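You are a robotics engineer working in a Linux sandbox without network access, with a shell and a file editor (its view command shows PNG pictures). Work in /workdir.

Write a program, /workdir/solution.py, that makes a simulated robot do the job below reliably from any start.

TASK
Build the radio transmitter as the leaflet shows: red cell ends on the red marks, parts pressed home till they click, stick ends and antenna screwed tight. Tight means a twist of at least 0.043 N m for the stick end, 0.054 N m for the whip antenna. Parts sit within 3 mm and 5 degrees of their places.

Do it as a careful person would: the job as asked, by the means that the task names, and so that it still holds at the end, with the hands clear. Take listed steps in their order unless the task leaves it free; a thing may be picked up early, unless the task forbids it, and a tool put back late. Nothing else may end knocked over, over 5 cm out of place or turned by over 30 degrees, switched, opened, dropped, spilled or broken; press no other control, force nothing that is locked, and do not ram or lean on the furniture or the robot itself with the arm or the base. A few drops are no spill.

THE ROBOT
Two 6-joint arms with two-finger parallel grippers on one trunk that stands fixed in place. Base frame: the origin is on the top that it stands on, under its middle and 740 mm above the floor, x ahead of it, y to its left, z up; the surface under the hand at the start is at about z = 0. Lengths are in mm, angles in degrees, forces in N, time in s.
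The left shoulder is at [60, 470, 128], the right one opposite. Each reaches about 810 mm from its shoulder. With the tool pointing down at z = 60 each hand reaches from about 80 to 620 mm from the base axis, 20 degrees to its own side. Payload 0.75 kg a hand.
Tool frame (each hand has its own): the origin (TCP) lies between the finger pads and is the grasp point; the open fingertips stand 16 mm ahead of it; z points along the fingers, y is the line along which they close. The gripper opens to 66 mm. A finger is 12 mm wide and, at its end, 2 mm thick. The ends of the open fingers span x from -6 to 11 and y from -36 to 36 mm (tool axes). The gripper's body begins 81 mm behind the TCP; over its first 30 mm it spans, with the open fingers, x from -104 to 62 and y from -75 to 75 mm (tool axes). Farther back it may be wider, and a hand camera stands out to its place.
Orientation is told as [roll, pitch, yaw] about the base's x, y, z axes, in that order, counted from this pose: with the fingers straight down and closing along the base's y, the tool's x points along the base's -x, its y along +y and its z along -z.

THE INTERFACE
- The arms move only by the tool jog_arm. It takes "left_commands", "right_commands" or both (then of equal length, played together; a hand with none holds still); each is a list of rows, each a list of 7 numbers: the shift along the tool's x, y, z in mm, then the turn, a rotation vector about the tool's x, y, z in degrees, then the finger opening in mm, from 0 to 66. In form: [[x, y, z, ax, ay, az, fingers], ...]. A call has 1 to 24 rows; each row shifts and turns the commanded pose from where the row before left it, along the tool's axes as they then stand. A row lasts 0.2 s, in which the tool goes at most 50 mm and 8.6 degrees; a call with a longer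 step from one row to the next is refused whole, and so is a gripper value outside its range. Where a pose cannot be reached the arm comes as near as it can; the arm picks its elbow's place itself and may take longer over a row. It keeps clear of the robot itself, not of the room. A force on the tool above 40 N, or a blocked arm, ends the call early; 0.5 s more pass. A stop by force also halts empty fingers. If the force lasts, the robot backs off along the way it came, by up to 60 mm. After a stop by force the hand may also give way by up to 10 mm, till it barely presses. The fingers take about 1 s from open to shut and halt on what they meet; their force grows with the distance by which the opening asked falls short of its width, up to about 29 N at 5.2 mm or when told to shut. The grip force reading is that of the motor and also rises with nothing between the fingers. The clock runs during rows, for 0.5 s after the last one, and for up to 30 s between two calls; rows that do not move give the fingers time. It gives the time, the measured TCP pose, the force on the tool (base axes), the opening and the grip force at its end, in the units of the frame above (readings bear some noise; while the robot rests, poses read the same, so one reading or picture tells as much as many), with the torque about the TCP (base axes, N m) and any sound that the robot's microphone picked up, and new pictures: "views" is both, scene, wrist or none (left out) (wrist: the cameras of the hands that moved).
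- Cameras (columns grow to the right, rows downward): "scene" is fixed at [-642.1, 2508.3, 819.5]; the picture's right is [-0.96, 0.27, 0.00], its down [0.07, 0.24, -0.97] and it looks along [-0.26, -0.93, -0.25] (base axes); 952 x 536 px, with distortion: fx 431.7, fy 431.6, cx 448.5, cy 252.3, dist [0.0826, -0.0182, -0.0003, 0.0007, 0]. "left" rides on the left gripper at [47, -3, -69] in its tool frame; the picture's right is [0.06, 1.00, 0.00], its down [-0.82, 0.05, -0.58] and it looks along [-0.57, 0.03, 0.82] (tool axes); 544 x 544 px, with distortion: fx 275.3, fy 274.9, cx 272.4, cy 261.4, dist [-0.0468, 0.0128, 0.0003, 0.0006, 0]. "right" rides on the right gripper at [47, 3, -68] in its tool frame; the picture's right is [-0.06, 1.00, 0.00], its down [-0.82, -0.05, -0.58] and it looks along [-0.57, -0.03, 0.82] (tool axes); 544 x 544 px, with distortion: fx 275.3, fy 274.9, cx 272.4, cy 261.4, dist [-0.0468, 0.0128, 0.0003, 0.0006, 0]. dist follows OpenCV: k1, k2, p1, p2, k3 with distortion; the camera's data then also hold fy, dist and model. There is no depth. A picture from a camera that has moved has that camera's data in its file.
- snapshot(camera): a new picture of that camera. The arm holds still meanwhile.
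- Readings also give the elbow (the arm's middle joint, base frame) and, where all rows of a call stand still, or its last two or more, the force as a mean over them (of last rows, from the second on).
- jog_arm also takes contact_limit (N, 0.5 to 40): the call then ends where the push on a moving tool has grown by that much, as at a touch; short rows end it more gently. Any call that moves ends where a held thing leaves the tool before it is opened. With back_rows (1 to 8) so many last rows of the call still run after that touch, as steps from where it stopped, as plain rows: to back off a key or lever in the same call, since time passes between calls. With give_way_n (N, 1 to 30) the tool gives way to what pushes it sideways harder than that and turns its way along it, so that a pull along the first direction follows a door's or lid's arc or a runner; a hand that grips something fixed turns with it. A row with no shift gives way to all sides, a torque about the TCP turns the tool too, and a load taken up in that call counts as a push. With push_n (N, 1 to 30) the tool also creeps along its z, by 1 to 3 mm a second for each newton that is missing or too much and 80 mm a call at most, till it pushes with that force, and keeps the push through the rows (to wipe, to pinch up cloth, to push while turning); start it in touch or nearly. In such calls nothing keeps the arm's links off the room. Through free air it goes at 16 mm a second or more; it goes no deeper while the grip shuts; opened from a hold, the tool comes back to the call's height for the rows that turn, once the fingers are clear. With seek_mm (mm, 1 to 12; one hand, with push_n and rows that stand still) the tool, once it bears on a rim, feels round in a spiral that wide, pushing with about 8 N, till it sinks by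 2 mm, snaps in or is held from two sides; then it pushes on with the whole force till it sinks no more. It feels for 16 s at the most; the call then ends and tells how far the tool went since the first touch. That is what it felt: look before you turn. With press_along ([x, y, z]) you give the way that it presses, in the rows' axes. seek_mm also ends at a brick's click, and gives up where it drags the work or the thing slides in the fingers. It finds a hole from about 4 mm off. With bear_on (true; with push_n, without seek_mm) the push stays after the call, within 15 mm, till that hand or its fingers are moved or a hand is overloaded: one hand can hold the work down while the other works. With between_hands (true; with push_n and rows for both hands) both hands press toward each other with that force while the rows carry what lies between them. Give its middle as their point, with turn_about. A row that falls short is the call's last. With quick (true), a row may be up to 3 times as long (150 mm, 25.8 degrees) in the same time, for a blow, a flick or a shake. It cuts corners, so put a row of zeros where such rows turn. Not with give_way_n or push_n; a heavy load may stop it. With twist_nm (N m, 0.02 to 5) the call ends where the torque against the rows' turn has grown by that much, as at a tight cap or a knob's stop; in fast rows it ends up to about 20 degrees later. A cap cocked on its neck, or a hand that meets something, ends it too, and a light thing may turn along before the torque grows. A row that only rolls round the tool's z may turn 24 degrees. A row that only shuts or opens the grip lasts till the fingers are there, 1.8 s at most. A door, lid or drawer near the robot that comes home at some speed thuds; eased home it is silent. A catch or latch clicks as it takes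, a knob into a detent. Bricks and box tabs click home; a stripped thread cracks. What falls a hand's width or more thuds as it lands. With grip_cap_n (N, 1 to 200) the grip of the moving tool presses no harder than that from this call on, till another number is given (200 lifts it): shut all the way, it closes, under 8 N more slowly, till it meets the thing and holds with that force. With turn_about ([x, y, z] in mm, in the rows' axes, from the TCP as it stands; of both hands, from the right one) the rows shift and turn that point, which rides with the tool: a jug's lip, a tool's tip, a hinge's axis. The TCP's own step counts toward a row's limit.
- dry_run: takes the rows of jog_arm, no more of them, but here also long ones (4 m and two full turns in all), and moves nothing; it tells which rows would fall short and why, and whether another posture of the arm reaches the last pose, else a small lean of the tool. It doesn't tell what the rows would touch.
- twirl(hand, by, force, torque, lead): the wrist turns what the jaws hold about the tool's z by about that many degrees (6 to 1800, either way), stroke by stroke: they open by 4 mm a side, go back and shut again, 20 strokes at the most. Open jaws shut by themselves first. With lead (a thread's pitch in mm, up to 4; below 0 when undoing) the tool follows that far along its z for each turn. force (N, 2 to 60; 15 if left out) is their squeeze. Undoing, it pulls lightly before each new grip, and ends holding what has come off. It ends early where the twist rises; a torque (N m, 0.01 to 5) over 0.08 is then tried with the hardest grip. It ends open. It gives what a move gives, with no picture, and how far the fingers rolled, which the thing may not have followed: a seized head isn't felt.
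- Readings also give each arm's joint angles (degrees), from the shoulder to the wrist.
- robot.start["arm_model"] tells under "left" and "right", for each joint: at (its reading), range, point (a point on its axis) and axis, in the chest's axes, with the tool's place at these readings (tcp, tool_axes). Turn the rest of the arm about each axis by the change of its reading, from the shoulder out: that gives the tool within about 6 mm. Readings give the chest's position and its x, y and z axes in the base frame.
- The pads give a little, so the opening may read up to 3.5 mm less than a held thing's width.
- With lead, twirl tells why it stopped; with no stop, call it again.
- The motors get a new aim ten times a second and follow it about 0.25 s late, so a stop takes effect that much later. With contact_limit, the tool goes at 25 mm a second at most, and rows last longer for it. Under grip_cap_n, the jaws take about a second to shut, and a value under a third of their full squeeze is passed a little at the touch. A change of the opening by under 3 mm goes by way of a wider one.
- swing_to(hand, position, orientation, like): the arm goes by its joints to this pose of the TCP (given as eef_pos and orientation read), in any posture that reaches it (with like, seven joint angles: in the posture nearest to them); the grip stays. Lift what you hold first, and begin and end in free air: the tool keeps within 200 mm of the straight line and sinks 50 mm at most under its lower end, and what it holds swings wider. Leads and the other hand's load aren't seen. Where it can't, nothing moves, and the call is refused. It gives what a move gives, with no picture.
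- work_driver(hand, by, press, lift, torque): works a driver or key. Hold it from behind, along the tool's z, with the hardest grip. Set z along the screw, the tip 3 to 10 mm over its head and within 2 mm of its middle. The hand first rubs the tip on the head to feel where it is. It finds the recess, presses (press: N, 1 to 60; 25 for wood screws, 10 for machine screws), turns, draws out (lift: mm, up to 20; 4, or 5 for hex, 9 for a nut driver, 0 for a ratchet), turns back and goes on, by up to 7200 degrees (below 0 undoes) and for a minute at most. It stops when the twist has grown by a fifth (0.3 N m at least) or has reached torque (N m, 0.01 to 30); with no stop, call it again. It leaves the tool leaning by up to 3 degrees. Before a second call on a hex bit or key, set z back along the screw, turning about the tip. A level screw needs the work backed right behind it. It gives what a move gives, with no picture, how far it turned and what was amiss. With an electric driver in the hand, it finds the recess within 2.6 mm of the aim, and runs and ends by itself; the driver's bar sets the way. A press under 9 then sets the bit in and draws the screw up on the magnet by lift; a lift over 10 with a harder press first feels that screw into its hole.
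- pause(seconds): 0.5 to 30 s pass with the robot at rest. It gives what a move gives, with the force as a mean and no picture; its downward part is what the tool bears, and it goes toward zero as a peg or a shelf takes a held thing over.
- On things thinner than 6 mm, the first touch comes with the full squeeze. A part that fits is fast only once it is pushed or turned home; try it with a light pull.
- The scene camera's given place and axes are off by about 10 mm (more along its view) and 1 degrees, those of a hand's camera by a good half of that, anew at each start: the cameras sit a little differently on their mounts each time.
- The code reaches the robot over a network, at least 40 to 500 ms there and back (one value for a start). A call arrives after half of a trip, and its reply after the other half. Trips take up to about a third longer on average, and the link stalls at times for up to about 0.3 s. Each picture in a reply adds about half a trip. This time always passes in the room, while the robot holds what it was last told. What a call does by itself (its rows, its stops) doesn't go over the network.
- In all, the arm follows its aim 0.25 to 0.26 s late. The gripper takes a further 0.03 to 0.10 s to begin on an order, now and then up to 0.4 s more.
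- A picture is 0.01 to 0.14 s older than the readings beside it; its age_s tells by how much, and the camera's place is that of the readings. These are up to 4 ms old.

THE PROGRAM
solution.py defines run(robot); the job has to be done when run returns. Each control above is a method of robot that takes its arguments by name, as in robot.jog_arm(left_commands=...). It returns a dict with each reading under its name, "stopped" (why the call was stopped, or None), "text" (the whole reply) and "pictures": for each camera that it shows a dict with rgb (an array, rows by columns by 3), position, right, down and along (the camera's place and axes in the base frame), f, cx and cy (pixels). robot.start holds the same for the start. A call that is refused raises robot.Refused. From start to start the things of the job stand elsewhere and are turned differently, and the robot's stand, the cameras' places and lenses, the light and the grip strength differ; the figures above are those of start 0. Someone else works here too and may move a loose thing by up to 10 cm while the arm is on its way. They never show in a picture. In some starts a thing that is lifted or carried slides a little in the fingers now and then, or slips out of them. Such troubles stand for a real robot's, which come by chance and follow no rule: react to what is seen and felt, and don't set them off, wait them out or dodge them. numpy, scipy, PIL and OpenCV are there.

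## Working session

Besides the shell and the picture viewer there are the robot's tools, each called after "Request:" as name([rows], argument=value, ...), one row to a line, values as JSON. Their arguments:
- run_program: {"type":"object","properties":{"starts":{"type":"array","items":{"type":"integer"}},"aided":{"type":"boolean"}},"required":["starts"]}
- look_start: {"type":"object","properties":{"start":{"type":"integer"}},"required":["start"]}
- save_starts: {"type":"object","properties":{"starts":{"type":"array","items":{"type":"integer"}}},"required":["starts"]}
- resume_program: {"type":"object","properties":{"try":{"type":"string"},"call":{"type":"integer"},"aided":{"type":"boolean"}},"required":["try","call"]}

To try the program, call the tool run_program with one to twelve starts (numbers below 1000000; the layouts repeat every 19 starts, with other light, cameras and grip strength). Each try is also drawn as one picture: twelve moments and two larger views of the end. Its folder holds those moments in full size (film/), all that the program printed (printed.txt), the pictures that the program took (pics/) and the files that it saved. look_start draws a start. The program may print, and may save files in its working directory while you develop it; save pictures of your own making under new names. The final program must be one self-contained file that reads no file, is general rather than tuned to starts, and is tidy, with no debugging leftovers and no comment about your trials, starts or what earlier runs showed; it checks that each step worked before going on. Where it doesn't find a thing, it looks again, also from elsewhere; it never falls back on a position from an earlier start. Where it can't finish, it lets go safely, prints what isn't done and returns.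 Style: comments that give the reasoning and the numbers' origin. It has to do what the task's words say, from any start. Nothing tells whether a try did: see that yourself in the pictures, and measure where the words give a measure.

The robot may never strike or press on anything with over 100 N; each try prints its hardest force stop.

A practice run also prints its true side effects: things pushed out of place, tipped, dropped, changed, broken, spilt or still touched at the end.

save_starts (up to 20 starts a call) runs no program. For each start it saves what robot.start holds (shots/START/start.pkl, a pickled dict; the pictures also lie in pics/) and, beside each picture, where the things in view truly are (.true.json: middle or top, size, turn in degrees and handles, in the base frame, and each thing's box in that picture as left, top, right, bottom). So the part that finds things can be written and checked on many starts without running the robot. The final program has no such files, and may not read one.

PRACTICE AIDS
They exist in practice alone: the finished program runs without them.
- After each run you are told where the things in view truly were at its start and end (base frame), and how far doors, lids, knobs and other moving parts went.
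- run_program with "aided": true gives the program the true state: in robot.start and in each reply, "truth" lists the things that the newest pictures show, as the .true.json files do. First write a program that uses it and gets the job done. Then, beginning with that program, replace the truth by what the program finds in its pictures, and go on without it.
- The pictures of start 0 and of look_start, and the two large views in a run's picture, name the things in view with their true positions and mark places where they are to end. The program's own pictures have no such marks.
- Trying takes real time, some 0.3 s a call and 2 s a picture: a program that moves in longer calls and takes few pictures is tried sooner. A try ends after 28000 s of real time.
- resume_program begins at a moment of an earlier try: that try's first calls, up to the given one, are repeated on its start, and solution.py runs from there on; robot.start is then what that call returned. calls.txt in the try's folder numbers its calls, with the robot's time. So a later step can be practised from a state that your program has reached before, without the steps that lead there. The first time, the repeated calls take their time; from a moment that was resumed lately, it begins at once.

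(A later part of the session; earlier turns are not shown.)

Request:
run_program(starts=[20,21,22,23,24,25,26,27,28,29], aided=true)

```text
start 20: the program ran to its end; ended at 98 s after 37 calls; force stops 0; side effects: none; picture: runs/018_start20/film.png
truly, at the start (base frame, mm): transmitter case middle [314.0, 13.0, 20.0], turned -95.0 degrees; stick gimbal middle [389.0, 173.0, 23.0], turned -20.0 degrees; stick gimbal middle [304.0, 315.0, 23.0], turned 132.0 degrees; screen module middle [132.0, 146.0, 11.0], turned -17.0 degrees; gimbal bezel middle [144.0, -10.0, 8.0], turned 113.0 degrees; stick end middle [129.0, -220.0, 8.0], turned -38.0 degrees; button module middle [414.0, -98.0, 14.0], turned -67.0 degrees; trim wheel middle [282.0, 188.0, 8.0], turned -152.0 degrees; round cell middle [198.0, -149.0, 9.0], turned 113.0 degrees; gimbal bezel middle [172.0, 303.0, 8.0], turned 30.0 degrees; stick end middle [289.0, 145.0, 8.0], turned -175.0 degrees; button module middle [455.0, -229.0, 14.0], turned 45.0 degrees; trim wheel middle [575.0, -258.0, 8.0], turned -1.0 degrees; round cell middle [340.0, -203.0, 9.0], turned 25.0 degrees; battery cover middle [463.0, 17.0, 11.0], turned 67.0 degrees; whip antenna middle [490.0, -190.0, 48.0], turned -90.0 degrees
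truly, at the end (base frame, mm): transmitter case middle [314.0, 13.0, 20.0], turned -95.0 degrees; stick gimbal middle [389.0, 173.0, 23.0], turned -20.0 degrees; stick gimbal middle [304.0, 315.0, 23.0], turned 132.0 degrees; screen module middle [132.0, 146.0, 11.0], turned -17.0 degrees; gimbal bezel middle [144.0, -10.0, 8.0], turned 113.0 degrees; stick end middle [129.0, -220.0, 8.0], turned -38.0 degrees; button module middle [414.0, -98.0, 14.0], turned -67.0 degrees; trim wheel middle [282.0, 188.0, 8.0], turned -152.0 degrees; round cell middle [198.0, -149.0, 9.0], turned 113.0 degrees; gimbal bezel middle [172.0, 303.0, 8.0], turned 30.0 degrees; stick end middle [289.0, 145.0, 8.0], turned -175.0 degrees; button module middle [455.0, -229.0, 14.0], turned 45.0 degrees; round cell middle [340.0, -203.0, 9.0], turned 25.0 degrees; battery cover middle [463.0, 17.0, 11.0], turned 67.0 degrees; whip antenna middle [490.0, -190.0, 48.0], turned -90.0 degrees; propeller tube middle [297.0, 475.0, 43.0], turned -90.0 degrees

start 21: the program ran to its end; ended at 109 s after 37 calls; force stops 0; side effects: none; picture: runs/018_start21/film.png
truly, at the start (base frame, mm): transmitter case middle [334.0, 50.0, 20.0], turned -90.0 degrees; stick gimbal middle [344.0, 283.0, 23.0], turned 83.0 degrees; stick gimbal middle [420.0, 227.0, 23.0], turned 55.0 degrees; screen module middle [477.0, 326.0, 11.0], turned -50.0 degrees; gimbal bezel middle [148.0, 194.0, 8.0], turned 122.0 degrees; stick end middle [433.0, -56.0, 8.0], turned -56.0 degrees; button module middle [462.0, -132.0, 14.0], turned -138.0 degrees; trim wheel middle [176.0, 24.0, 8.0], turned -134.0 degrees; round cell middle [233.0, -116.0, 9.0], turned 85.0 degrees; gimbal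 bezel middle [369.0, 406.0, 8.0], turned 51.0 degrees; stick end middle [416.0, -103.0, 8.0], turned 136.0 degrees; button module middle [368.0, -139.0, 14.0], turned -43.0 degrees; trim wheel middle [298.0, -202.0, 8.0], turned 59.0 degrees; round cell middle [177.0, 98.0, 9.0], turned 118.0 degrees; battery cover middle [475.0, 55.0, 11.0], turned -86.0 degrees; whip antenna middle [490.0, -190.0, 48.0], turned -90.0 degrees
truly, at the end (base frame, mm): transmitter case middle [334.0, 50.0, 20.0], turned -90.0 degrees; stick gimbal middle [344.0, 283.0, 23.0], turned 83.0 degrees; stick gimbal middle [420.0, 227.0, 23.0], turned 55.0 degrees; screen module middle [477.0, 326.0, 11.0], turned -50.0 degrees; gimbal bezel middle [148.0, 194.0, 8.0], turned 122.0 degrees; stick end middle [433.0, -56.0, 8.0], turned -56.0 degrees; button module middle [462.0, -132.0, 14.0], turned -138.0 degrees; trim wheel middle [176.0, 24.0, 8.0], turned -134.0 degrees; round cell middle [233.0, -116.0, 9.0], turned 85.0 degrees; gimbal bezel middle [369.0, 406.0, 8.0], turned 51.0 degrees; stick end middle [416.0, -103.0, 8.0], turned 136.0 degrees; button module middle [368.0, -139.0, 14.0], turned -43.0 degrees; trim wheel middle [298.0, -202.0, 8.0], turned 59.0 degrees; round cell middle [177.0, 98.0, 9.0], turned 118.0 degrees; battery cover middle [475.0, 55.0, 11.0], turned -86.0 degrees; whip antenna middle [490.0, -190.0, 48.0], turned -90.0 degrees

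start 22: the program ran to its end; ended at 113 s after 37 calls; force stops 0; side effects: none; picture: runs/018_start22/film.png
truly, at the start (base frame, mm): transmitter case middle [353.0, 31.0, 20.0], turned -90.0 degrees; stick gimbal middle [211.0, 83.0, 23.0], turned 157.0 degrees; stick gimbal middle [290.0, 183.0, 23.0], turned 62.0 degrees; screen module middle [180.0, 167.0, 11.0], turned 176.0 degrees; gimbal bezel middle [431.0, 238.0, 8.0], turned -20.0 degrees; button module middle [475.0, -98.0, 14.0], turned 90.0 degrees; trim wheel middle [216.0, -114.0, 8.0], turned 93.0 degrees; round cell middle [414.0, -127.0, 9.0], turned 165.0 degrees; gimbal bezel middle [157.0, 274.0, 8.0], turned -35.0 degrees; stick end middle [242.0, -13.0, 8.0], turned -147.0 degrees; button module middle [453.0, -61.0, 14.0], turned -96.0 degrees; trim wheel middle [176.0, -68.0, 8.0], turned -47.0 degrees; round cell middle [378.0, -188.0, 9.0], turned 162.0 degrees; battery cover middle [482.0, 57.0, 11.0], turned 100.0 degrees; whip antenna middle [490.0, -190.0, 48.0], turned -90.0 degrees; drone battery middle [290.0, -280.0, 11.0], turned -84.0 degrees
truly, at the end (base frame, mm): transmitter case middle [353.0, 31.0, 20.0], turned -90.0 degrees; stick gimbal middle [211.0, 83.0, 23.0], turned 157.0 degrees; stick gimbal middle [290.0, 183.0, 23.0], turned 62.0 degrees; screen module middle [180.0, 167.0, 11.0], turned 176.0 degrees; gimbal bezel middle [431.0, 238.0, 8.0], turned -20.0 degrees; button module middle [475.0, -98.0, 14.0], turned 90.0 degrees; trim wheel middle [216.0, -114.0, 8.0], turned 93.0 degrees; round cell middle [414.0, -127.0, 9.0], turned 165.0 degrees; gimbal bezel middle [157.0, 274.0, 8.0], turned -35.0 degrees; stick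 end middle [242.0, -13.0, 8.0], turned -147.0 degrees; button module middle [453.0, -61.0, 14.0], turned -96.0 degrees; trim wheel middle [176.0, -68.0, 8.0], turned -47.0 degrees; round cell middle [378.0, -188.0, 9.0], turned 162.0 degrees; battery cover middle [482.0, 57.0, 11.0], turned 100.0 degrees; whip antenna middle [490.0, -190.0, 48.0], turned -90.0 degrees; propeller tube middle [297.0, 475.0, 43.0], turned -90.0 degrees

start 23: the program ran to its end; ended at 98 s after 37 calls; force stops 0; side effects: none; picture: runs/018_start23/film.png
truly, at the start (base frame, mm): transmitter case middle [344.0, 76.0, 20.0], turned -91.0 degrees; stick gimbal middle [226.0, 103.0, 23.0], turned 62.0 degrees; stick gimbal middle [333.0, 218.0, 23.0], turned 50.0 degrees; screen module middle [477.0, 95.0, 11.0], turned -49.0 degrees; gimbal bezel middle [429.0, 231.0, 8.0], turned -35.0 degrees; stick end middle [478.0, -146.0, 8.0], turned -154.0 degrees; button module middle [168.0, 170.0, 14.0], turned 105.0 degrees; trim wheel middle [485.0, -24.0, 8.0], turned -113.0 degrees; round cell middle [184.0, -236.0, 9.0], turned 169.0 degrees; gimbal bezel middle [124.0, 261.0, 8.0], turned -2.0 degrees; stick end middle [180.0, 5.0, 8.0], turned 128.0 degrees; button module middle [465.0, -84.0, 14.0], turned 138.0 degrees; trim wheel middle [158.0, -36.0, 8.0], turned -28.0 degrees; round cell middle [315.0, -202.0, 9.0], turned 36.0 degrees; battery cover middle [379.0, 341.0, 11.0], turned -159.0 degrees; whip antenna middle [490.0, -190.0, 48.0], turned -90.0 degrees
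truly, at the end (base frame, mm): transmitter case middle [344.0, 76.0, 20.0], turned -91.0 degrees; stick gimbal middle [226.0, 103.0, 23.0], turned 62.0 degrees; stick gimbal middle [333.0, 218.0, 23.0], turned 50.0 degrees; screen module middle [477.0, 95.0, 11.0], turned -49.0 degrees; gimbal bezel middle [429.0, 231.0, 8.0], turned -35.0 degrees; stick end middle [478.0, -146.0, 8.0], turned -154.0 degrees; button module middle [168.0, 170.0, 14.0], turned 105.0 degrees; trim wheel middle [485.0, -24.0, 8.0], turned -113.0 degrees; round cell middle [184.0, -236.0, 9.0], turned 169.0 degrees; gimbal bezel middle [124.0, 261.0, 8.0], turned -2.0 degrees; stick end middle [180.0, 5.0, 8.0], turned 128.0 degrees; button module middle [465.0, -84.0, 14.0], turned 138.0 degrees; trim wheel middle [158.0, -36.0, 8.0], turned -28.0 degrees; round cell middle [315.0, -202.0, 9.0], turned 36.0 degrees; battery cover middle [379.0, 341.0, 11.0], turned -159.0 degrees; whip antenna middle [490.0, -190.0, 48.0], turned -90.0 degrees

start 24: the program ran to its end; ended at 105 s after 37 calls; force stops 0; side effects: none; picture: runs/018_start24/film.png
truly, at the start (base frame, mm): transmitter case middle [324.0, 51.0, 20.0], turned -100.0 degrees; stick gimbal middle [374.0, 215.0, 23.0], turned 149.0 degrees; stick gimbal middle [163.0, 85.0, 23.0], turned 22.0 degrees; screen module middle [474.0, 211.0, 11.0], turned -49.0 degrees; gimbal bezel middle [197.0, 330.0, 8.0], turned -32.0 degrees; button module middle [485.0, -65.0, 14.0], turned 103.0 degrees; trim wheel middle [406.0, -208.0, 8.0], turned -28.0 degrees; round cell middle [231.0, -207.0, 9.0], turned 46.0 degrees; gimbal bezel middle [194.0, 225.0, 8.0], turned -134.0 degrees; stick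 end middle [431.0, -102.0, 8.0], turned 5.0 degrees; button module middle [207.0, -25.0, 14.0], turned -122.0 degrees; trim wheel middle [634.0, -198.0, 8.0], turned -95.0 degrees; round cell middle [137.0, -42.0, 9.0], turned -166.0 degrees; battery cover middle [450.0, 70.0, 11.0], turned -92.0 degrees; whip antenna middle [490.0, -190.0, 48.0], turned -90.0 degrees; flight controller middle [380.0, -280.0, 4.0], turned -102.0 degrees
truly, at the end (base frame, mm): transmitter case middle [324.0, 51.0, 20.0], turned -100.0 degrees; stick gimbal middle [374.0, 215.0, 23.0], turned 149.0 degrees; stick gimbal middle [163.0, 85.0, 23.0], turned 22.0 degrees; screen module middle [474.0, 211.0, 11.0], turned -49.0 degrees; gimbal bezel middle [197.0, 330.0, 8.0], turned -32.0 degrees; stick end middle [200.0, -76.0, 8.0], turned 86.0 degrees; button module middle [485.0, -65.0, 14.0], turned 103.0 degrees; round cell middle [231.0, -207.0, 9.0], turned 46.0 degrees; gimbal bezel middle [194.0, 225.0, 8.0], turned -134.0 degrees; stick end middle [431.0, -102.0, 8.0], turned 5.0 degrees; button module middle [207.0, -25.0, 14.0], turned -122.0 degrees; trim wheel middle [634.0, -198.0, 8.0], turned -95.0 degrees; round cell middle [137.0, -42.0, 9.0], turned -166.0 degrees; battery cover middle [450.0, 70.0, 11.0], turned -92.0 degrees; propeller tube middle [297.0, 475.0, 43.0], turned -90.0 degrees; field battery middle [225.0, 465.0, 28.0], turned -115.0 degrees

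start 25: the program ran to its end; ended at 108 s after 37 calls; force stops 0; side effects: none; picture: runs/018_start25/film.png
truly, at the start (base frame, mm): transmitter case middle [351.0, 54.0, 20.0], turned -89.0 degrees; stick gimbal middle [318.0, 196.0, 23.0], turned -68.0 degrees; stick gimbal middle [328.0, 293.0, 23.0], turned 0.0 degrees; screen module middle [245.0, 313.0, 11.0], turned -168.0 degrees; gimbal bezel middle [163.0, 172.0, 8.0], turned 44.0 degrees; button module middle [363.0, -111.0, 14.0], turned 169.0 degrees; trim wheel middle [168.0, 23.0, 8.0], turned 174.0 degrees; round cell middle [77.0, -97.0, 9.0], turned 8.0 degrees; gimbal bezel middle [268.0, 444.0, 8.0], turned 120.0 degrees; stick end middle [501.0, 0.0, 8.0], turned 59.0 degrees; trim wheel middle [459.0, -48.0, 8.0], turned -151.0 degrees; round cell middle [277.0, -167.0, 9.0], turned -173.0 degrees; battery cover middle [479.0, 165.0, 11.0], turned -106.0 degrees; whip antenna middle [490.0, -140.0, 48.0], turned -90.0 degrees; drone battery middle [290.0, -230.0, 11.0], turned -84.0 degrees; flight controller middle [380.0, -230.0, 4.0], turned -102.0 degrees
truly, at the end (base frame, mm): transmitter case middle [351.0, 54.0, 20.0], turned -89.0 degrees; stick gimbal middle [318.0, 196.0, 23.0], turned -68.0 degrees; stick gimbal middle [328.0, 293.0, 23.0], turned 0.0 degrees; screen module middle [245.0, 313.0, 11.0], turned -168.0 degrees; gimbal bezel middle [163.0, 172.0, 8.0], turned 44.0 degrees; stick end middle [88.0, -173.0, 8.0], turned -82.0 degrees; button module middle [363.0, -111.0, 14.0], turned 169.0 degrees; trim wheel middle [168.0, 23.0, 8.0], turned 174.0 degrees; round cell middle [77.0, -97.0, 9.0], turned 8.0 degrees; gimbal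 bezel middle [268.0, 444.0, 8.0], turned 120.0 degrees; stick end middle [501.0, 0.0, 8.0], turned 59.0 degrees; button module middle [177.0, 64.0, 14.0], turned 113.0 degrees; trim wheel middle [459.0, -48.0, 8.0], turned -151.0 degrees; round cell middle [277.0, -167.0, 9.0], turned -173.0 degrees; battery cover middle [479.0, 165.0, 11.0], turned -106.0 degrees; whip antenna middle [490.0, -140.0, 48.0], turned -90.0 degrees

start 26: the program ran to its end; ended at 99 s after 37 calls; force stops 0; side effects: none; picture: runs/018_start26/film.png
truly, at the start (base frame, mm): transmitter case middle [272.0, 158.0, 20.0], turned -94.0 degrees; stick gimbal middle [190.0, 400.0, 23.0], turned -123.0 degrees; stick gimbal middle [293.0, 483.0, 23.0], turned -24.0 degrees; screen module middle [422.0, 265.0, 11.0], turned -38.0 degrees; gimbal bezel middle [152.0, 234.0, 8.0], turned 3.0 degrees; stick end middle [369.0, 114.0, 8.0], turned -9.0 degrees; button module middle [349.0, 22.0, 14.0], turned 166.0 degrees; trim wheel middle [438.0, -111.0, 8.0], turned 150.0 degrees; round cell middle [383.0, -105.0, 9.0], turned -102.0 degrees; gimbal bezel middle [437.0, 455.0, 8.0], turned 119.0 degrees; stick end middle [587.0, -161.0, 8.0], turned 95.0 degrees; button module middle [496.0, 53.0, 14.0], turned -41.0 degrees; trim wheel middle [185.0, -110.0, 8.0], turned 19.0 degrees; round cell middle [77.0, 100.0, 9.0], turned -41.0 degrees; battery cover middle [453.0, 134.0, 11.0], turned 91.0 degrees; whip antenna middle [490.0, -90.0, 48.0], turned -90.0 degrees
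truly, at the end (base frame, mm): transmitter case middle [272.0, 158.0, 20.0], turned -94.0 degrees; stick gimbal middle [190.0, 400.0, 23.0], turned -123.0 degrees; stick gimbal middle [293.0, 483.0, 23.0], turned -24.0 degrees; screen module middle [422.0, 265.0, 11.0], turned -38.0 degrees; gimbal bezel middle [152.0, 234.0, 8.0], turned 3.0 degrees; stick end middle [369.0, 114.0, 8.0], turned -9.0 degrees; button module middle [349.0, 22.0, 14.0], turned 166.0 degrees; round cell middle [383.0, -105.0, 9.0], turned -102.0 degrees; gimbal bezel middle [437.0, 455.0, 8.0], turned 119.0 degrees; stick end middle [587.0, -161.0, 8.0], turned 95.0 degrees; trim wheel middle [185.0, -110.0, 8.0], turned 19.0 degrees; round cell middle [77.0, 100.0, 9.0], turned -41.0 degrees; battery cover middle [453.0, 134.0, 11.0], turned 91.0 degrees; whip antenna middle [490.0, -90.0, 48.0], turned -90.0 degrees; propeller tube middle [297.0, 575.0, 43.0], turned -90.0 degrees; field battery middle [225.0, 565.0, 28.0], turned -115.0 degrees

start 27: the program ran to its end; ended at 97 s after 37 calls; force stops 0; side effects: none; picture: runs/018_start27/film.png
truly, at the start (base frame, mm): transmitter case middle [324.0, 63.0, 20.0], turned -89.0 degrees; stick gimbal middle [144.0, -57.0, 23.0], turned 106.0 degrees; stick gimbal middle [118.0, 139.0, 23.0], turned 123.0 degrees; screen module middle [273.0, 257.0, 11.0], turned 125.0 degrees; gimbal bezel middle [320.0, 347.0, 8.0], turned 84.0 degrees; stick end middle [412.0, -108.0, 8.0], turned 44.0 degrees; button module middle [506.0, -99.0, 14.0], turned 150.0 degrees; trim wheel middle [177.0, 108.0, 8.0], turned -61.0 degrees; round cell middle [571.0, -266.0, 9.0], turned 138.0 degrees; gimbal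 bezel middle [415.0, 294.0, 8.0], turned 104.0 degrees; stick end middle [412.0, -215.0, 8.0], turned -9.0 degrees; button module middle [117.0, -137.0, 14.0], turned -15.0 degrees; trim wheel middle [279.0, -188.0, 8.0], turned 46.0 degrees; round cell middle [456.0, -98.0, 9.0], turned -84.0 degrees; battery cover middle [470.0, 128.0, 11.0], turned -79.0 degrees; whip antenna middle [490.0, -190.0, 48.0], turned -90.0 degrees
truly, at the end (base frame, mm): transmitter case middle [324.0, 63.0, 20.0], turned -89.0 degrees; stick gimbal middle [144.0, -57.0, 23.0], turned 106.0 degrees; stick gimbal middle [118.0, 139.0, 23.0], turned 123.0 degrees; screen module middle [273.0, 257.0, 11.0], turned 125.0 degrees; gimbal bezel middle [320.0, 347.0, 8.0], turned 84.0 degrees; stick end middle [412.0, -108.0, 8.0], turned 44.0 degrees; button module middle [506.0, -99.0, 14.0], turned 150.0 degrees; trim wheel middle [177.0, 108.0, 8.0], turned -61.0 degrees; round cell middle [571.0, -266.0, 9.0], turned 138.0 degrees; gimbal bezel middle [415.0, 294.0, 8.0], turned 104.0 degrees; stick end middle [412.0, -215.0, 8.0], turned -9.0 degrees; button module middle [117.0, -137.0, 14.0], turned -15.0 degrees; trim wheel middle [279.0, -188.0, 8.0], turned 46.0 degrees; round cell middle [456.0, -98.0, 9.0], turned -84.0 degrees; battery cover middle [470.0, 128.0, 11.0], turned -79.0 degrees; whip antenna middle [490.0, -190.0, 48.0], turned -90.0 degrees

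start 28: the program ran to its end; ended at 96 s after 37 calls; force stops 0; side effects: none; picture: runs/018_start28/film.png
truly, at the start (base frame, mm): transmitter case middle [334.0, 0.0, 20.0], turned -90.0 degrees; stick gimbal middle [276.0, 149.0, 23.0], turned 165.0 degrees; stick gimbal middle [136.0, 18.0, 23.0], turned 136.0 degrees; screen module middle [495.0, 263.0, 11.0], turned 173.0 degrees; gimbal bezel middle [384.0, 205.0, 8.0], turned -6.0 degrees; button module middle [281.0, -283.0, 14.0], turned 15.0 degrees; trim wheel middle [361.0, -171.0, 8.0], turned 21.0 degrees; round cell middle [395.0, -259.0, 9.0], turned 91.0 degrees; gimbal bezel middle [276.0, 346.0, 8.0], turned -178.0 degrees; stick end middle [348.0, -231.0, 8.0], turned 155.0 degrees; button module middle [224.0, -11.0, 14.0], turned 68.0 degrees; trim wheel middle [579.0, -302.0, 8.0], turned 115.0 degrees; round cell middle [167.0, -142.0, 9.0], turned -14.0 degrees; battery cover middle [473.0, -62.0, 11.0], turned -98.0 degrees; whip antenna middle [490.0, -240.0, 48.0], turned -90.0 degrees; drone battery middle [290.0, -330.0, 11.0], turned -84.0 degrees
truly, at the end (base frame, mm): transmitter case middle [334.0, 0.0, 20.0], turned -90.0 degrees; stick gimbal middle [276.0, 149.0, 23.0], turned 165.0 degrees; stick gimbal middle [136.0, 18.0, 23.0], turned 136.0 degrees; screen module middle [495.0, 263.0, 11.0], turned 173.0 degrees; gimbal bezel middle [384.0, 205.0, 8.0], turned -6.0 degrees; stick end middle [112.0, -262.0, 8.0], turned -129.0 degrees; button module middle [281.0, -283.0, 14.0], turned 15.0 degrees; trim wheel middle [361.0, -171.0, 8.0], turned 21.0 degrees; round cell middle [395.0, -259.0, 9.0], turned 91.0 degrees; gimbal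 bezel middle [276.0, 346.0, 8.0], turned -178.0 degrees; stick end middle [348.0, -231.0, 8.0], turned 155.0 degrees; button module middle [224.0, -11.0, 14.0], turned 68.0 degrees; round cell middle [167.0, -142.0, 9.0], turned -14.0 degrees; battery cover middle [473.0, -62.0, 11.0], turned -98.0 degrees; propeller tube middle [297.0, 425.0, 43.0], turned -90.0 degrees; field battery middle [225.0, 415.0, 28.0], turned -115.0 degrees

start 29: the program ran to its end; ended at 103 s after 37 calls; force stops 0; side effects: none; picture: runs/018_start29/film.png
truly, at the start (base frame, mm): transmitter case middle [349.0, 23.0, 20.0], turned -91.0 degrees; stick gimbal middle [456.0, -172.0, 23.0], turned -92.0 degrees; stick gimbal middle [288.0, 215.0, 23.0], turned -155.0 degrees; screen module middle [526.0, 285.0, 11.0], turned 99.0 degrees; gimbal bezel middle [161.0, 191.0, 8.0], turned 67.0 degrees; stick end middle [436.0, -110.0, 8.0], turned 160.0 degrees; button module middle [521.0, -121.0, 14.0], turned 79.0 degrees; trim wheel middle [435.0, 159.0, 8.0], turned -102.0 degrees; round cell middle [175.0, -55.0, 9.0], turned 119.0 degrees; gimbal bezel middle [375.0, 234.0, 8.0], turned -131.0 degrees; stick end middle [538.0, -235.0, 8.0], turned -60.0 degrees; button module middle [108.0, -13.0, 14.0], turned 133.0 degrees; trim wheel middle [225.0, -24.0, 8.0], turned -98.0 degrees; round cell middle [236.0, -257.0, 9.0], turned 162.0 degrees; battery cover middle [489.0, -6.0, 11.0], turned 81.0 degrees; whip antenna middle [490.0, -240.0, 48.0], turned -90.0 degrees
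truly, at the end (base frame, mm): transmitter case middle [349.0, 23.0, 20.0], turned -91.0 degrees; stick gimbal middle [456.0, -172.0, 23.0], turned -92.0 degrees; stick gimbal middle [288.0, 215.0, 23.0], turned -155.0 degrees; gimbal bezel middle [161.0, 191.0, 8.0], turned 67.0 degrees; stick end middle [436.0, -110.0, 8.0], turned 160.0 degrees; trim wheel middle [435.0, 159.0, 8.0], turned -102.0 degrees; round cell middle [175.0, -55.0, 9.0], turned 119.0 degrees; gimbal bezel middle [375.0, 234.0, 8.0], turned -131.0 degrees; button module middle [108.0, -13.0, 14.0], turned 133.0 degrees; trim wheel middle [225.0, -24.0, 8.0], turned -98.0 degrees; round cell middle [236.0, -257.0, 9.0], turned 162.0 degrees; battery cover middle [489.0, -6.0, 11.0], turned 81.0 degrees; propeller tube middle [297.0, 425.0, 43.0], turned -90.0 degrees; field battery middle [225.0, 415.0, 28.0], turned -115.0 degrees; cell checker middle [223.0, 488.0, 30.0], turned -90.0 degrees; field battery middle [295.0, 495.0, 28.0], turned -20.0 degrees
```

```bash
cd /workdir; for s in 20 21 22 23 24 25 26 27 28 29; do L=runs/018_start$s/log.txt; echo "$s $(grep fingers $L | awk '{print $5}' | tr '\n' ' ') sup $(grep support $L | awk '{print $7}' | tr '\n' ' ') $(grep ' case' $L | sed 's/ \+/ /g')"; done; grep miss runs/018_start20/log.txt | sed 's/.*miss//' | tr '\n' ' '; grep -h Trace runs/018*/log.txt
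```

```text
20 1.00 0.30  sup 0.99 0.97 0.99 0.73 0.98 0.99 0.99 0.99 0.97 0.99  [37 100s] case [313.71 16.63 0. ] -94.51 [314.0, 13.0, 20.0] -95.00
21 0.96 0.99  sup 0.99 0.99 0.99 0.98 0.99 0.99 0.99 0.99 0.98 0.99  [37 107s] case [329.94 50.87 0. ] -90.03 [334.0, 50.0, 20.0] -90.00
22 0.98 0.96  sup 0.99 0.99 0.99 0.99 0.99 0.99 0.99 0.99 0.98 0.99  [37 109s] case [355.04 32.46 0. ] -89.71 [353.0, 31.0, 20.0] -90.00
23 0.99 0.98  sup 1.00 0.99 0.99 0.99 0.99 0.99 0.99 0.99 0.94 0.99  [37 99s] case [335.22 75.53 0. ] -90.66 [344.0, 76.0, 20.0] -91.00
24 0.98 0.98  sup 0.99 0.99 0.99 0.99 0.99 0.99 0.99 0.99 0.99 0.99  [37 104s] case [331.33 50.6 0. ] -100.44 [324.0, 51.0, 20.0] -100.00
25 0.97 0.95  sup 0.99 0.99 0.99 0.96 0.99 0.99 0.99 0.99 0.96 0.99  [37 105s] case [354.25 53.83 0. ] -89.04 [351.0, 54.0, 20.0] -89.00
26 0.94 0.98  sup 0.99 0.98 0.99 0.95 0.99 0.97 0.99 0.99 0.94 0.99  [37 101s] case [271.59 157.83 0. ] -93.85 [272.0, 158.0, 20.0] -94.00
27 0.98 0.98  sup 0.99 0.99 0.99 0.96 0.99 1.00 0.99 0.99 0.96 0.99  [37 101s] case [325.73 62.64 0. ] -89.42 [324.0, 63.0, 20.0] -89.00
28 0.98 0.98  sup 0.99 0.99 0.99 0.98 0.99 0.99 0.99 0.99 0.96 0.99  [37 97s] case [338.12 0.31 0. ] -89.92 [334.0, 0.0, 20.0] -90.00
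29 0.97 0.99  sup 0.99 0.98 0.99 0.91 0.99 0.99 0.99 0.99 0.94 0.99  [37 102s] case [353.78 23.8 0. ] -91.57 [349.0, 23.0, 20.0] -91.00
 [2.59 1.1  0.37]  [0.74 1.4  0.22]  [1.34 0.   0.22]  [1.87 1.3  0.24]  [3.08 0.4  0.1 ]  [2.91 0.6  0.42]  [3.26 2.3  0.17]  [1.21 0.4  0.14]  [0.93 1.2  0.3 ]  [0.58 0.7  0.42] 
```

Request:
run_program(starts=[19,30,31,32,33,34,35,36,37], aided=true)

```text
start 19: the program ran to its end; ended at 100 s after 37 calls; force stops 0; side effects: none; picture: runs/019_start19/film.png
truly, at the start (base frame, mm): transmitter case middle [334.0, 50.0, 20.0], turned -90.0 degrees; stick gimbal middle [489.0, 283.0, 23.0], turned -86.0 degrees; stick gimbal middle [171.0, 247.0, 23.0], turned 12.0 degrees; screen module middle [235.0, 196.0, 11.0], turned -81.0 degrees; gimbal bezel middle [310.0, 246.0, 8.0], turned 152.0 degrees; stick end middle [468.0, 207.0, 8.0], turned -179.0 degrees; button module middle [211.0, -307.0, 14.0], turned 172.0 degrees; trim wheel middle [507.0, -55.0, 8.0], turned 178.0 degrees; round cell middle [102.0, -30.0, 9.0], turned -158.0 degrees; gimbal bezel middle [98.0, 92.0, 8.0], turned -10.0 degrees; stick end middle [393.0, -71.0, 8.0], turned -162.0 degrees; button module middle [364.0, -212.0, 14.0], turned -86.0 degrees; trim wheel middle [437.0, -215.0, 8.0], turned -92.0 degrees; round cell middle [219.0, -5.0, 9.0], turned -114.0 degrees; battery cover middle [444.0, -28.0, 11.0], turned -97.0 degrees; whip antenna middle [490.0, -190.0, 48.0], turned -90.0 degrees
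truly, at the end (base frame, mm): transmitter case middle [334.0, 50.0, 20.0], turned -90.0 degrees; stick gimbal middle [489.0, 283.0, 23.0], turned -86.0 degrees; stick gimbal middle [171.0, 247.0, 23.0], turned 12.0 degrees; screen module middle [235.0, 196.0, 11.0], turned -81.0 degrees; gimbal bezel middle [310.0, 246.0, 8.0], turned 152.0 degrees; stick end middle [468.0, 207.0, 8.0], turned -179.0 degrees; button module middle [211.0, -307.0, 14.0], turned 172.0 degrees; trim wheel middle [507.0, -55.0, 8.0], turned 178.0 degrees; round cell middle [102.0, -30.0, 9.0], turned -158.0 degrees; gimbal bezel middle [98.0, 92.0, 8.0], turned -10.0 degrees; stick end middle [393.0, -71.0, 8.0], turned -162.0 degrees; button module middle [364.0, -212.0, 14.0], turned -86.0 degrees; trim wheel middle [437.0, -215.0, 8.0], turned -92.0 degrees; round cell middle [219.0, -5.0, 9.0], turned -114.0 degrees; battery cover middle [444.0, -28.0, 11.0], turned -97.0 degrees; whip antenna middle [490.0, -190.0, 48.0], turned -90.0 degrees

start 30: the program ran to its end; ended at 97 s after 37 calls; force stops 0; side effects: none; picture: runs/019_start30/film.png
truly, at the start (base frame, mm): transmitter case middle [415.0, 52.0, 20.0], turned -128.0 degrees; stick gimbal middle [388.0, 285.0, 23.0], turned 139.0 degrees; stick gimbal middle [163.0, 48.0, 23.0], turned -119.0 degrees; screen module middle [262.0, 147.0, 11.0], turned -73.0 degrees; gimbal bezel middle [375.0, 411.0, 8.0], turned -71.0 degrees; stick end middle [431.0, -210.0, 8.0], turned -3.0 degrees; button module middle [399.0, -133.0, 14.0], turned -129.0 degrees; trim wheel middle [327.0, 210.0, 8.0], turned 144.0 degrees; round cell middle [221.0, -107.0, 12.0], turned -14.0 degrees; gimbal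 bezel middle [215.0, 282.0, 8.0], turned -52.0 degrees; stick end middle [438.0, -152.0, 8.0], turned -14.0 degrees; button module middle [183.0, -242.0, 14.0], turned 77.0 degrees; trim wheel middle [359.0, -175.0, 8.0], turned 110.0 degrees; round cell middle [270.0, -210.0, 9.0], turned 62.0 degrees; battery cover middle [203.0, -29.0, 11.0], turned -168.0 degrees; whip antenna middle [490.0, -190.0, 48.0], turned -90.0 degrees
truly, at the end (base frame, mm): transmitter case middle [415.0, 52.0, 20.0], turned -128.0 degrees; stick gimbal middle [388.0, 285.0, 23.0], turned 139.0 degrees; stick gimbal middle [163.0, 48.0, 23.0], turned -119.0 degrees; screen module middle [262.0, 147.0, 11.0], turned -73.0 degrees; gimbal bezel middle [375.0, 411.0, 8.0], turned -71.0 degrees; button module middle [399.0, -133.0, 14.0], turned -129.0 degrees; trim wheel middle [327.0, 210.0, 8.0], turned 144.0 degrees; round cell middle [221.0, -107.0, 12.0], turned -14.0 degrees; gimbal bezel middle [215.0, 282.0, 8.0], turned -52.0 degrees; button module middle [183.0, -242.0, 14.0], turned 77.0 degrees; trim wheel middle [359.0, -175.0, 8.0], turned 110.0 degrees; round cell middle [270.0, -210.0, 9.0], turned 62.0 degrees; battery cover middle [203.0, -29.0, 11.0], turned -168.0 degrees; whip antenna middle [490.0, -190.0, 48.0], turned -90.0 degrees; propeller tube middle [297.0, 475.0, 43.0], turned -90.0 degrees; field battery middle [225.0, 465.0, 28.0], turned -115.0 degrees

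start 31: the program ran to its end; ended at 95 s after 37 calls; force stops 0; side effects: none; picture: runs/019_start31/film.png
truly, at the start (base frame, mm): transmitter case middle [323.0, 109.0, 20.0], turned -91.0 degrees; stick gimbal middle [133.0, 171.0, 23.0], turned -28.0 degrees; stick gimbal middle [423.0, 347.0, 23.0], turned -31.0 degrees; screen module middle [111.0, 252.0, 11.0], turned 169.0 degrees; gimbal bezel middle [306.0, 329.0, 8.0], turned -165.0 degrees; stick end middle [330.0, 241.0, 8.0], turned 87.0 degrees; button module middle [332.0, -134.0, 14.0], turned -92.0 degrees; trim wheel middle [456.0, 275.0, 8.0], turned -164.0 degrees; round cell middle [166.0, 94.0, 9.0], turned 90.0 degrees; gimbal bezel middle [275.0, 440.0, 8.0], turned 152.0 degrees; stick end middle [433.0, 44.0, 8.0], turned 111.0 degrees; button module middle [202.0, -84.0, 14.0], turned 51.0 degrees; trim wheel middle [563.0, -177.0, 8.0], turned -70.0 degrees; round cell middle [393.0, -33.0, 9.0], turned 179.0 degrees; battery cover middle [474.0, 51.0, 11.0], turned -91.0 degrees; whip antenna middle [490.0, -140.0, 48.0], turned -90.0 degrees
truly, at the end (base frame, mm): transmitter case middle [323.0, 109.0, 20.0], turned -91.0 degrees; stick gimbal middle [133.0, 171.0, 23.0], turned -28.0 degrees; stick gimbal middle [423.0, 347.0, 23.0], turned -31.0 degrees; screen module middle [111.0, 252.0, 11.0], turned 169.0 degrees; gimbal bezel middle [306.0, 329.0, 8.0], turned -165.0 degrees; stick end middle [330.0, 241.0, 8.0], turned 87.0 degrees; button module middle [332.0, -134.0, 14.0], turned -92.0 degrees; trim wheel middle [456.0, 275.0, 8.0], turned -164.0 degrees; round cell middle [166.0, 94.0, 9.0], turned 90.0 degrees; gimbal bezel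 middle [275.0, 440.0, 8.0], turned 152.0 degrees; stick end middle [433.0, 44.0, 8.0], turned 111.0 degrees; button module middle [202.0, -84.0, 14.0], turned 51.0 degrees; round cell middle [393.0, -33.0, 9.0], turned 179.0 degrees; battery cover middle [474.0, 51.0, 11.0], turned -91.0 degrees; propeller tube middle [297.0, 525.0, 43.0], turned -90.0 degrees; field battery middle [225.0, 515.0, 28.0], turned -115.0 degrees

start 32: the program ran to its end; ended at 106 s after 37 calls; force stops 0; side effects: none; picture: runs/019_start32/film.png
truly, at the start (base frame, mm): transmitter case middle [334.0, 0.0, 20.0], turned -90.0 degrees; stick gimbal middle [195.0, 112.0, 23.0], turned 162.0 degrees; stick gimbal middle [177.0, 33.0, 23.0], turned -155.0 degrees; screen module middle [452.0, 182.0, 11.0], turned 2.0 degrees; gimbal bezel middle [353.0, 162.0, 8.0], turned 158.0 degrees; button module middle [463.0, 60.0, 14.0], turned -122.0 degrees; trim wheel middle [541.0, -364.0, 8.0], turned -151.0 degrees; round cell middle [355.0, -139.0, 9.0], turned 156.0 degrees; gimbal bezel middle [327.0, 243.0, 8.0], turned -76.0 degrees; stick end middle [429.0, 61.0, 8.0], turned -74.0 degrees; button module middle [434.0, -250.0, 14.0], turned 46.0 degrees; trim wheel middle [234.0, -290.0, 8.0], turned -93.0 degrees; round cell middle [124.0, -121.0, 9.0], turned 66.0 degrees; battery cover middle [473.0, -133.0, 11.0], turned -107.0 degrees; whip antenna middle [490.0, -240.0, 48.0], turned -90.0 degrees; drone battery middle [290.0, -330.0, 11.0], turned -84.0 degrees
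truly, at the end (base frame, mm): transmitter case middle [334.0, 0.0, 20.0], turned -90.0 degrees; stick gimbal middle [195.0, 112.0, 23.0], turned 162.0 degrees; stick gimbal middle [177.0, 33.0, 23.0], turned -155.0 degrees; screen module middle [452.0, 182.0, 11.0], turned 2.0 degrees; gimbal bezel middle [353.0, 162.0, 8.0], turned 158.0 degrees; button module middle [463.0, 60.0, 14.0], turned -122.0 degrees; trim wheel middle [541.0, -364.0, 8.0], turned -151.0 degrees; round cell middle [355.0, -139.0, 9.0], turned 156.0 degrees; gimbal bezel middle [327.0, 243.0, 8.0], turned -76.0 degrees; stick end middle [429.0, 61.0, 8.0], turned -74.0 degrees; button module middle [434.0, -250.0, 14.0], turned 46.0 degrees; trim wheel middle [234.0, -290.0, 8.0], turned -93.0 degrees; round cell middle [124.0, -121.0, 9.0], turned 66.0 degrees; battery cover middle [473.0, -133.0, 11.0], turned -107.0 degrees; whip antenna middle [490.0, -240.0, 48.0], turned -90.0 degrees; propeller tube middle [297.0, 425.0, 43.0], turned -90.0 degrees

start 33: the program ran to its end; ended at 105 s after 37 calls; force stops 0; side effects: none; picture: runs/019_start33/film.png
truly, at the start (base frame, mm): transmitter case middle [377.0, 77.0, 20.0], turned -82.0 degrees; stick gimbal middle [354.0, 386.0, 23.0], turned 58.0 degrees; stick gimbal middle [208.0, 202.0, 23.0], turned -146.0 degrees; screen module middle [473.0, 248.0, 11.0], turned 87.0 degrees; gimbal bezel middle [247.0, 363.0, 8.0], turned -89.0 degrees; button module middle [449.0, -117.0, 14.0], turned -10.0 degrees; trim wheel middle [381.0, 218.0, 8.0], turned -32.0 degrees; round cell middle [197.0, -79.0, 9.0], turned 120.0 degrees; gimbal bezel middle [168.0, 278.0, 8.0], turned 78.0 degrees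; stick end middle [625.0, -162.0, 8.0], turned 163.0 degrees; trim wheel middle [506.0, -219.0, 8.0], turned -125.0 degrees; round cell middle [359.0, -159.0, 9.0], turned 107.0 degrees; battery cover middle [218.0, 58.0, 11.0], turned -73.0 degrees; whip antenna middle [490.0, -140.0, 48.0], turned -90.0 degrees; drone battery middle [290.0, -230.0, 11.0], turned -84.0 degrees; flight controller middle [380.0, -230.0, 4.0], turned -102.0 degrees
truly, at the end (base frame, mm): transmitter case middle [377.0, 77.0, 20.0], turned -82.0 degrees; stick gimbal middle [354.0, 386.0, 23.0], turned 58.0 degrees; stick gimbal middle [208.0, 202.0, 23.0], turned -146.0 degrees; screen module middle [473.0, 248.0, 11.0], turned 87.0 degrees; gimbal bezel middle [247.0, 363.0, 8.0], turned -89.0 degrees; stick end middle [492.0, 31.0, 8.0], turned -129.0 degrees; trim wheel middle [381.0, 218.0, 8.0], turned -32.0 degrees; round cell middle [197.0, -79.0, 9.0], turned 120.0 degrees; gimbal bezel middle [168.0, 278.0, 8.0], turned 78.0 degrees; button module middle [486.0, -5.0, 14.0], turned -77.0 degrees; round cell middle [359.0, -159.0, 9.0], turned 107.0 degrees; battery cover middle [218.0, 58.0, 11.0], turned -73.0 degrees; propeller tube middle [297.0, 525.0, 43.0], turned -90.0 degrees; field battery middle [225.0, 515.0, 28.0], turned -115.0 degrees; cell checker middle [223.0, 588.0, 30.0], turned -90.0 degrees; field battery middle [295.0, 595.0, 28.0], turned -20.0 degrees

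start 34: the program ran to its end; ended at 101 s after 37 calls; force stops 0; side effects: none; picture: runs/019_start34/film.png
truly, at the start (base frame, mm): transmitter case middle [199.0, 58.0, 20.0], turned -158.0 degrees; stick gimbal middle [209.0, 213.0, 23.0], turned 151.0 degrees; stick gimbal middle [357.0, 206.0, 23.0], turned -10.0 degrees; screen module middle [153.0, 285.0, 11.0], turned 162.0 degrees; gimbal bezel middle [288.0, 213.0, 8.0], turned -177.0 degrees; stick end middle [362.0, -142.0, 8.0], turned -40.0 degrees; button module middle [402.0, -50.0, 14.0], turned -72.0 degrees; trim wheel middle [408.0, -162.0, 8.0], turned 64.0 degrees; round cell middle [249.0, -201.0, 9.0], turned -143.0 degrees; gimbal bezel middle [435.0, 288.0, 8.0], turned -62.0 degrees; stick end middle [154.0, -173.0, 8.0], turned 150.0 degrees; button module middle [407.0, 4.0, 14.0], turned -3.0 degrees; trim wheel middle [483.0, -119.0, 8.0], turned -48.0 degrees; round cell middle [535.0, -241.0, 9.0], turned -11.0 degrees; battery cover middle [479.0, 71.0, 11.0], turned -77.0 degrees; whip antenna middle [490.0, -190.0, 48.0], turned -90.0 degrees
truly, at the end (base frame, mm): transmitter case middle [199.0, 58.0, 20.0], turned -158.0 degrees; stick gimbal middle [209.0, 213.0, 23.0], turned 151.0 degrees; stick gimbal middle [357.0, 206.0, 23.0], turned -10.0 degrees; screen module middle [153.0, 285.0, 11.0], turned 162.0 degrees; gimbal bezel middle [288.0, 213.0, 8.0], turned -177.0 degrees; button module middle [402.0, -50.0, 14.0], turned -72.0 degrees; trim wheel middle [408.0, -162.0, 8.0], turned 64.0 degrees; round cell middle [249.0, -201.0, 9.0], turned -143.0 degrees; gimbal bezel middle [435.0, 288.0, 8.0], turned -62.0 degrees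; stick end middle [154.0, -173.0, 8.0], turned 150.0 degrees; button module middle [407.0, 4.0, 14.0], turned -3.0 degrees; trim wheel middle [483.0, -119.0, 8.0], turned -48.0 degrees; battery cover middle [479.0, 71.0, 11.0], turned -77.0 degrees; whip antenna middle [490.0, -190.0, 48.0], turned -90.0 degrees; propeller tube middle [297.0, 475.0, 43.0], turned -90.0 degrees; field battery middle [225.0, 465.0, 28.0], turned -115.0 degrees

start 35: the program ran to its end; ended at 103 s after 37 calls; force stops 0; side effects: none; picture: runs/019_start35/film.png
truly, at the start (base frame, mm): transmitter case middle [237.0, 7.0, 20.0], turned 13.0 degrees; stick gimbal middle [227.0, 227.0, 23.0], turned -31.0 degrees; stick gimbal middle [455.0, -85.0, 23.0], turned -131.0 degrees; screen module middle [463.0, 370.0, 11.0], turned -34.0 degrees; gimbal bezel middle [411.0, 255.0, 8.0], turned 55.0 degrees; stick end middle [460.0, 150.0, 8.0], turned 36.0 degrees; button module middle [442.0, -158.0, 14.0], turned 86.0 degrees; trim wheel middle [321.0, -222.0, 8.0], turned -37.0 degrees; round cell middle [329.0, 169.0, 9.0], turned 26.0 degrees; gimbal bezel middle [197.0, 353.0, 8.0], turned 68.0 degrees; button module middle [554.0, -268.0, 14.0], turned -49.0 degrees; trim wheel middle [258.0, -205.0, 8.0], turned -71.0 degrees; round cell middle [171.0, -161.0, 9.0], turned 152.0 degrees; battery cover middle [381.0, -18.0, 11.0], turned -91.0 degrees; whip antenna middle [490.0, -190.0, 48.0], turned -90.0 degrees; drone battery middle [290.0, -280.0, 11.0], turned -84.0 degrees
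truly, at the end (base frame, mm): transmitter case middle [237.0, 7.0, 20.0], turned 13.0 degrees; stick gimbal middle [227.0, 227.0, 23.0], turned -31.0 degrees; stick gimbal middle [455.0, -85.0, 23.0], turned -131.0 degrees; screen module middle [463.0, 370.0, 11.0], turned -34.0 degrees; gimbal bezel middle [411.0, 255.0, 8.0], turned 55.0 degrees; trim wheel middle [321.0, -222.0, 8.0], turned -37.0 degrees; round cell middle [329.0, 169.0, 9.0], turned 26.0 degrees; gimbal bezel middle [197.0, 353.0, 8.0], turned 68.0 degrees; round cell middle [171.0, -161.0, 9.0], turned 152.0 degrees; battery cover middle [381.0, -18.0, 11.0], turned -91.0 degrees; whip antenna middle [490.0, -190.0, 48.0], turned -90.0 degrees; propeller tube middle [297.0, 475.0, 43.0], turned -90.0 degrees; field battery middle [225.0, 465.0, 28.0], turned -115.0 degrees; cell checker middle [223.0, 538.0, 30.0], turned -90.0 degrees; field battery middle [295.0, 545.0, 28.0], turned -20.0 degrees; motor tube middle [360.0, 545.0, 28.0], turned -90.0 degrees

start 36: the program ran to its end; ended at 99 s after 37 calls; force stops 0; side effects: none; picture: runs/019_start36/film.png
truly, at the start (base frame, mm): transmitter case middle [352.0, -13.0, 20.0], turned -96.0 degrees; stick gimbal middle [312.0, 209.0, 23.0], turned 30.0 degrees; stick gimbal middle [413.0, 249.0, 23.0], turned 174.0 degrees; gimbal bezel middle [98.0, 148.0, 8.0], turned 31.0 degrees; stick end middle [499.0, -189.0, 8.0], turned -146.0 degrees; button module middle [405.0, -181.0, 14.0], turned 42.0 degrees; trim wheel middle [225.0, 82.0, 8.0], turned -173.0 degrees; round cell middle [183.0, 31.0, 9.0], turned -83.0 degrees; gimbal bezel middle [459.0, 175.0, 8.0], turned -76.0 degrees; stick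 end middle [369.0, -164.0, 8.0], turned -137.0 degrees; button module middle [509.0, 35.0, 14.0], turned 113.0 degrees; trim wheel middle [376.0, -232.0, 8.0], turned -155.0 degrees; round cell middle [164.0, -123.0, 9.0], turned -172.0 degrees; battery cover middle [464.0, 19.0, 11.0], turned -90.0 degrees; whip antenna middle [490.0, -240.0, 48.0], turned -90.0 degrees; drone battery middle [290.0, -330.0, 11.0], turned -84.0 degrees
truly, at the end (base frame, mm): transmitter case middle [352.0, -13.0, 20.0], turned -96.0 degrees; stick gimbal middle [312.0, 209.0, 23.0], turned 30.0 degrees; stick gimbal middle [413.0, 249.0, 23.0], turned 174.0 degrees; screen module middle [460.0, 315.0, 11.0], turned 89.0 degrees; gimbal bezel middle [98.0, 148.0, 8.0], turned 31.0 degrees; button module middle [405.0, -181.0, 14.0], turned 42.0 degrees; trim wheel middle [225.0, 82.0, 8.0], turned -173.0 degrees; round cell middle [183.0, 31.0, 9.0], turned -83.0 degrees; gimbal bezel middle [459.0, 175.0, 8.0], turned -76.0 degrees; stick end middle [369.0, -164.0, 8.0], turned -137.0 degrees; button module middle [509.0, 35.0, 14.0], turned 113.0 degrees; trim wheel middle [376.0, -232.0, 8.0], turned -155.0 degrees; round cell middle [164.0, -123.0, 9.0], turned -172.0 degrees; battery cover middle [464.0, 19.0, 11.0], turned -90.0 degrees; whip antenna middle [490.0, -240.0, 48.0], turned -90.0 degrees; propeller tube middle [297.0, 425.0, 43.0], turned -90.0 degrees

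start 37: the program ran to its end; ended at 95 s after 37 calls; force stops 0; side effects: none; picture: runs/019_start37/film.png
truly, at the start (base frame, mm): transmitter case middle [288.0, 20.0, 20.0], turned 179.0 degrees; stick gimbal middle [301.0, 184.0, 23.0], turned -120.0 degrees; stick gimbal middle [405.0, 292.0, 23.0], turned 29.0 degrees; screen module middle [446.0, 221.0, 11.0], turned -108.0 degrees; gimbal bezel middle [376.0, 370.0, 8.0], turned -74.0 degrees; stick end middle [443.0, -82.0, 8.0], turned -170.0 degrees; button module middle [442.0, -141.0, 14.0], turned 179.0 degrees; trim wheel middle [418.0, 20.0, 8.0], turned 144.0 degrees; round cell middle [107.0, 91.0, 9.0], turned 159.0 degrees; gimbal bezel middle [124.0, 191.0, 8.0], turned 110.0 degrees; stick end middle [471.0, -241.0, 8.0], turned -25.0 degrees; button module middle [403.0, -112.0, 14.0], turned -121.0 degrees; trim wheel middle [159.0, -169.0, 8.0], turned 27.0 degrees; round cell middle [263.0, -124.0, 14.0], turned -156.0 degrees; battery cover middle [473.0, 73.0, 11.0], turned -94.0 degrees; whip antenna middle [490.0, -190.0, 48.0], turned -90.0 degrees
truly, at the end (base frame, mm): transmitter case middle [288.0, 20.0, 20.0], turned 179.0 degrees; stick gimbal middle [301.0, 184.0, 23.0], turned -120.0 degrees; stick gimbal middle [405.0, 292.0, 23.0], turned 29.0 degrees; screen module middle [446.0, 221.0, 11.0], turned -108.0 degrees; gimbal bezel middle [376.0, 370.0, 8.0], turned -74.0 degrees; stick end middle [443.0, -82.0, 8.0], turned -170.0 degrees; button module middle [442.0, -141.0, 14.0], turned 179.0 degrees; trim wheel middle [418.0, 20.0, 8.0], turned 144.0 degrees; round cell middle [107.0, 91.0, 9.0], turned 159.0 degrees; gimbal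 bezel middle [124.0, 191.0, 8.0], turned 110.0 degrees; stick end middle [471.0, -241.0, 8.0], turned -25.0 degrees; button module middle [403.0, -112.0, 14.0], turned -121.0 degrees; trim wheel middle [159.0, -169.0, 8.0], turned 27.0 degrees; round cell middle [263.0, -124.0, 14.0], turned -156.0 degrees; battery cover middle [473.0, 73.0, 11.0], turned -94.0 degrees; whip antenna middle [490.0, -190.0, 48.0], turned -90.0 degrees
```

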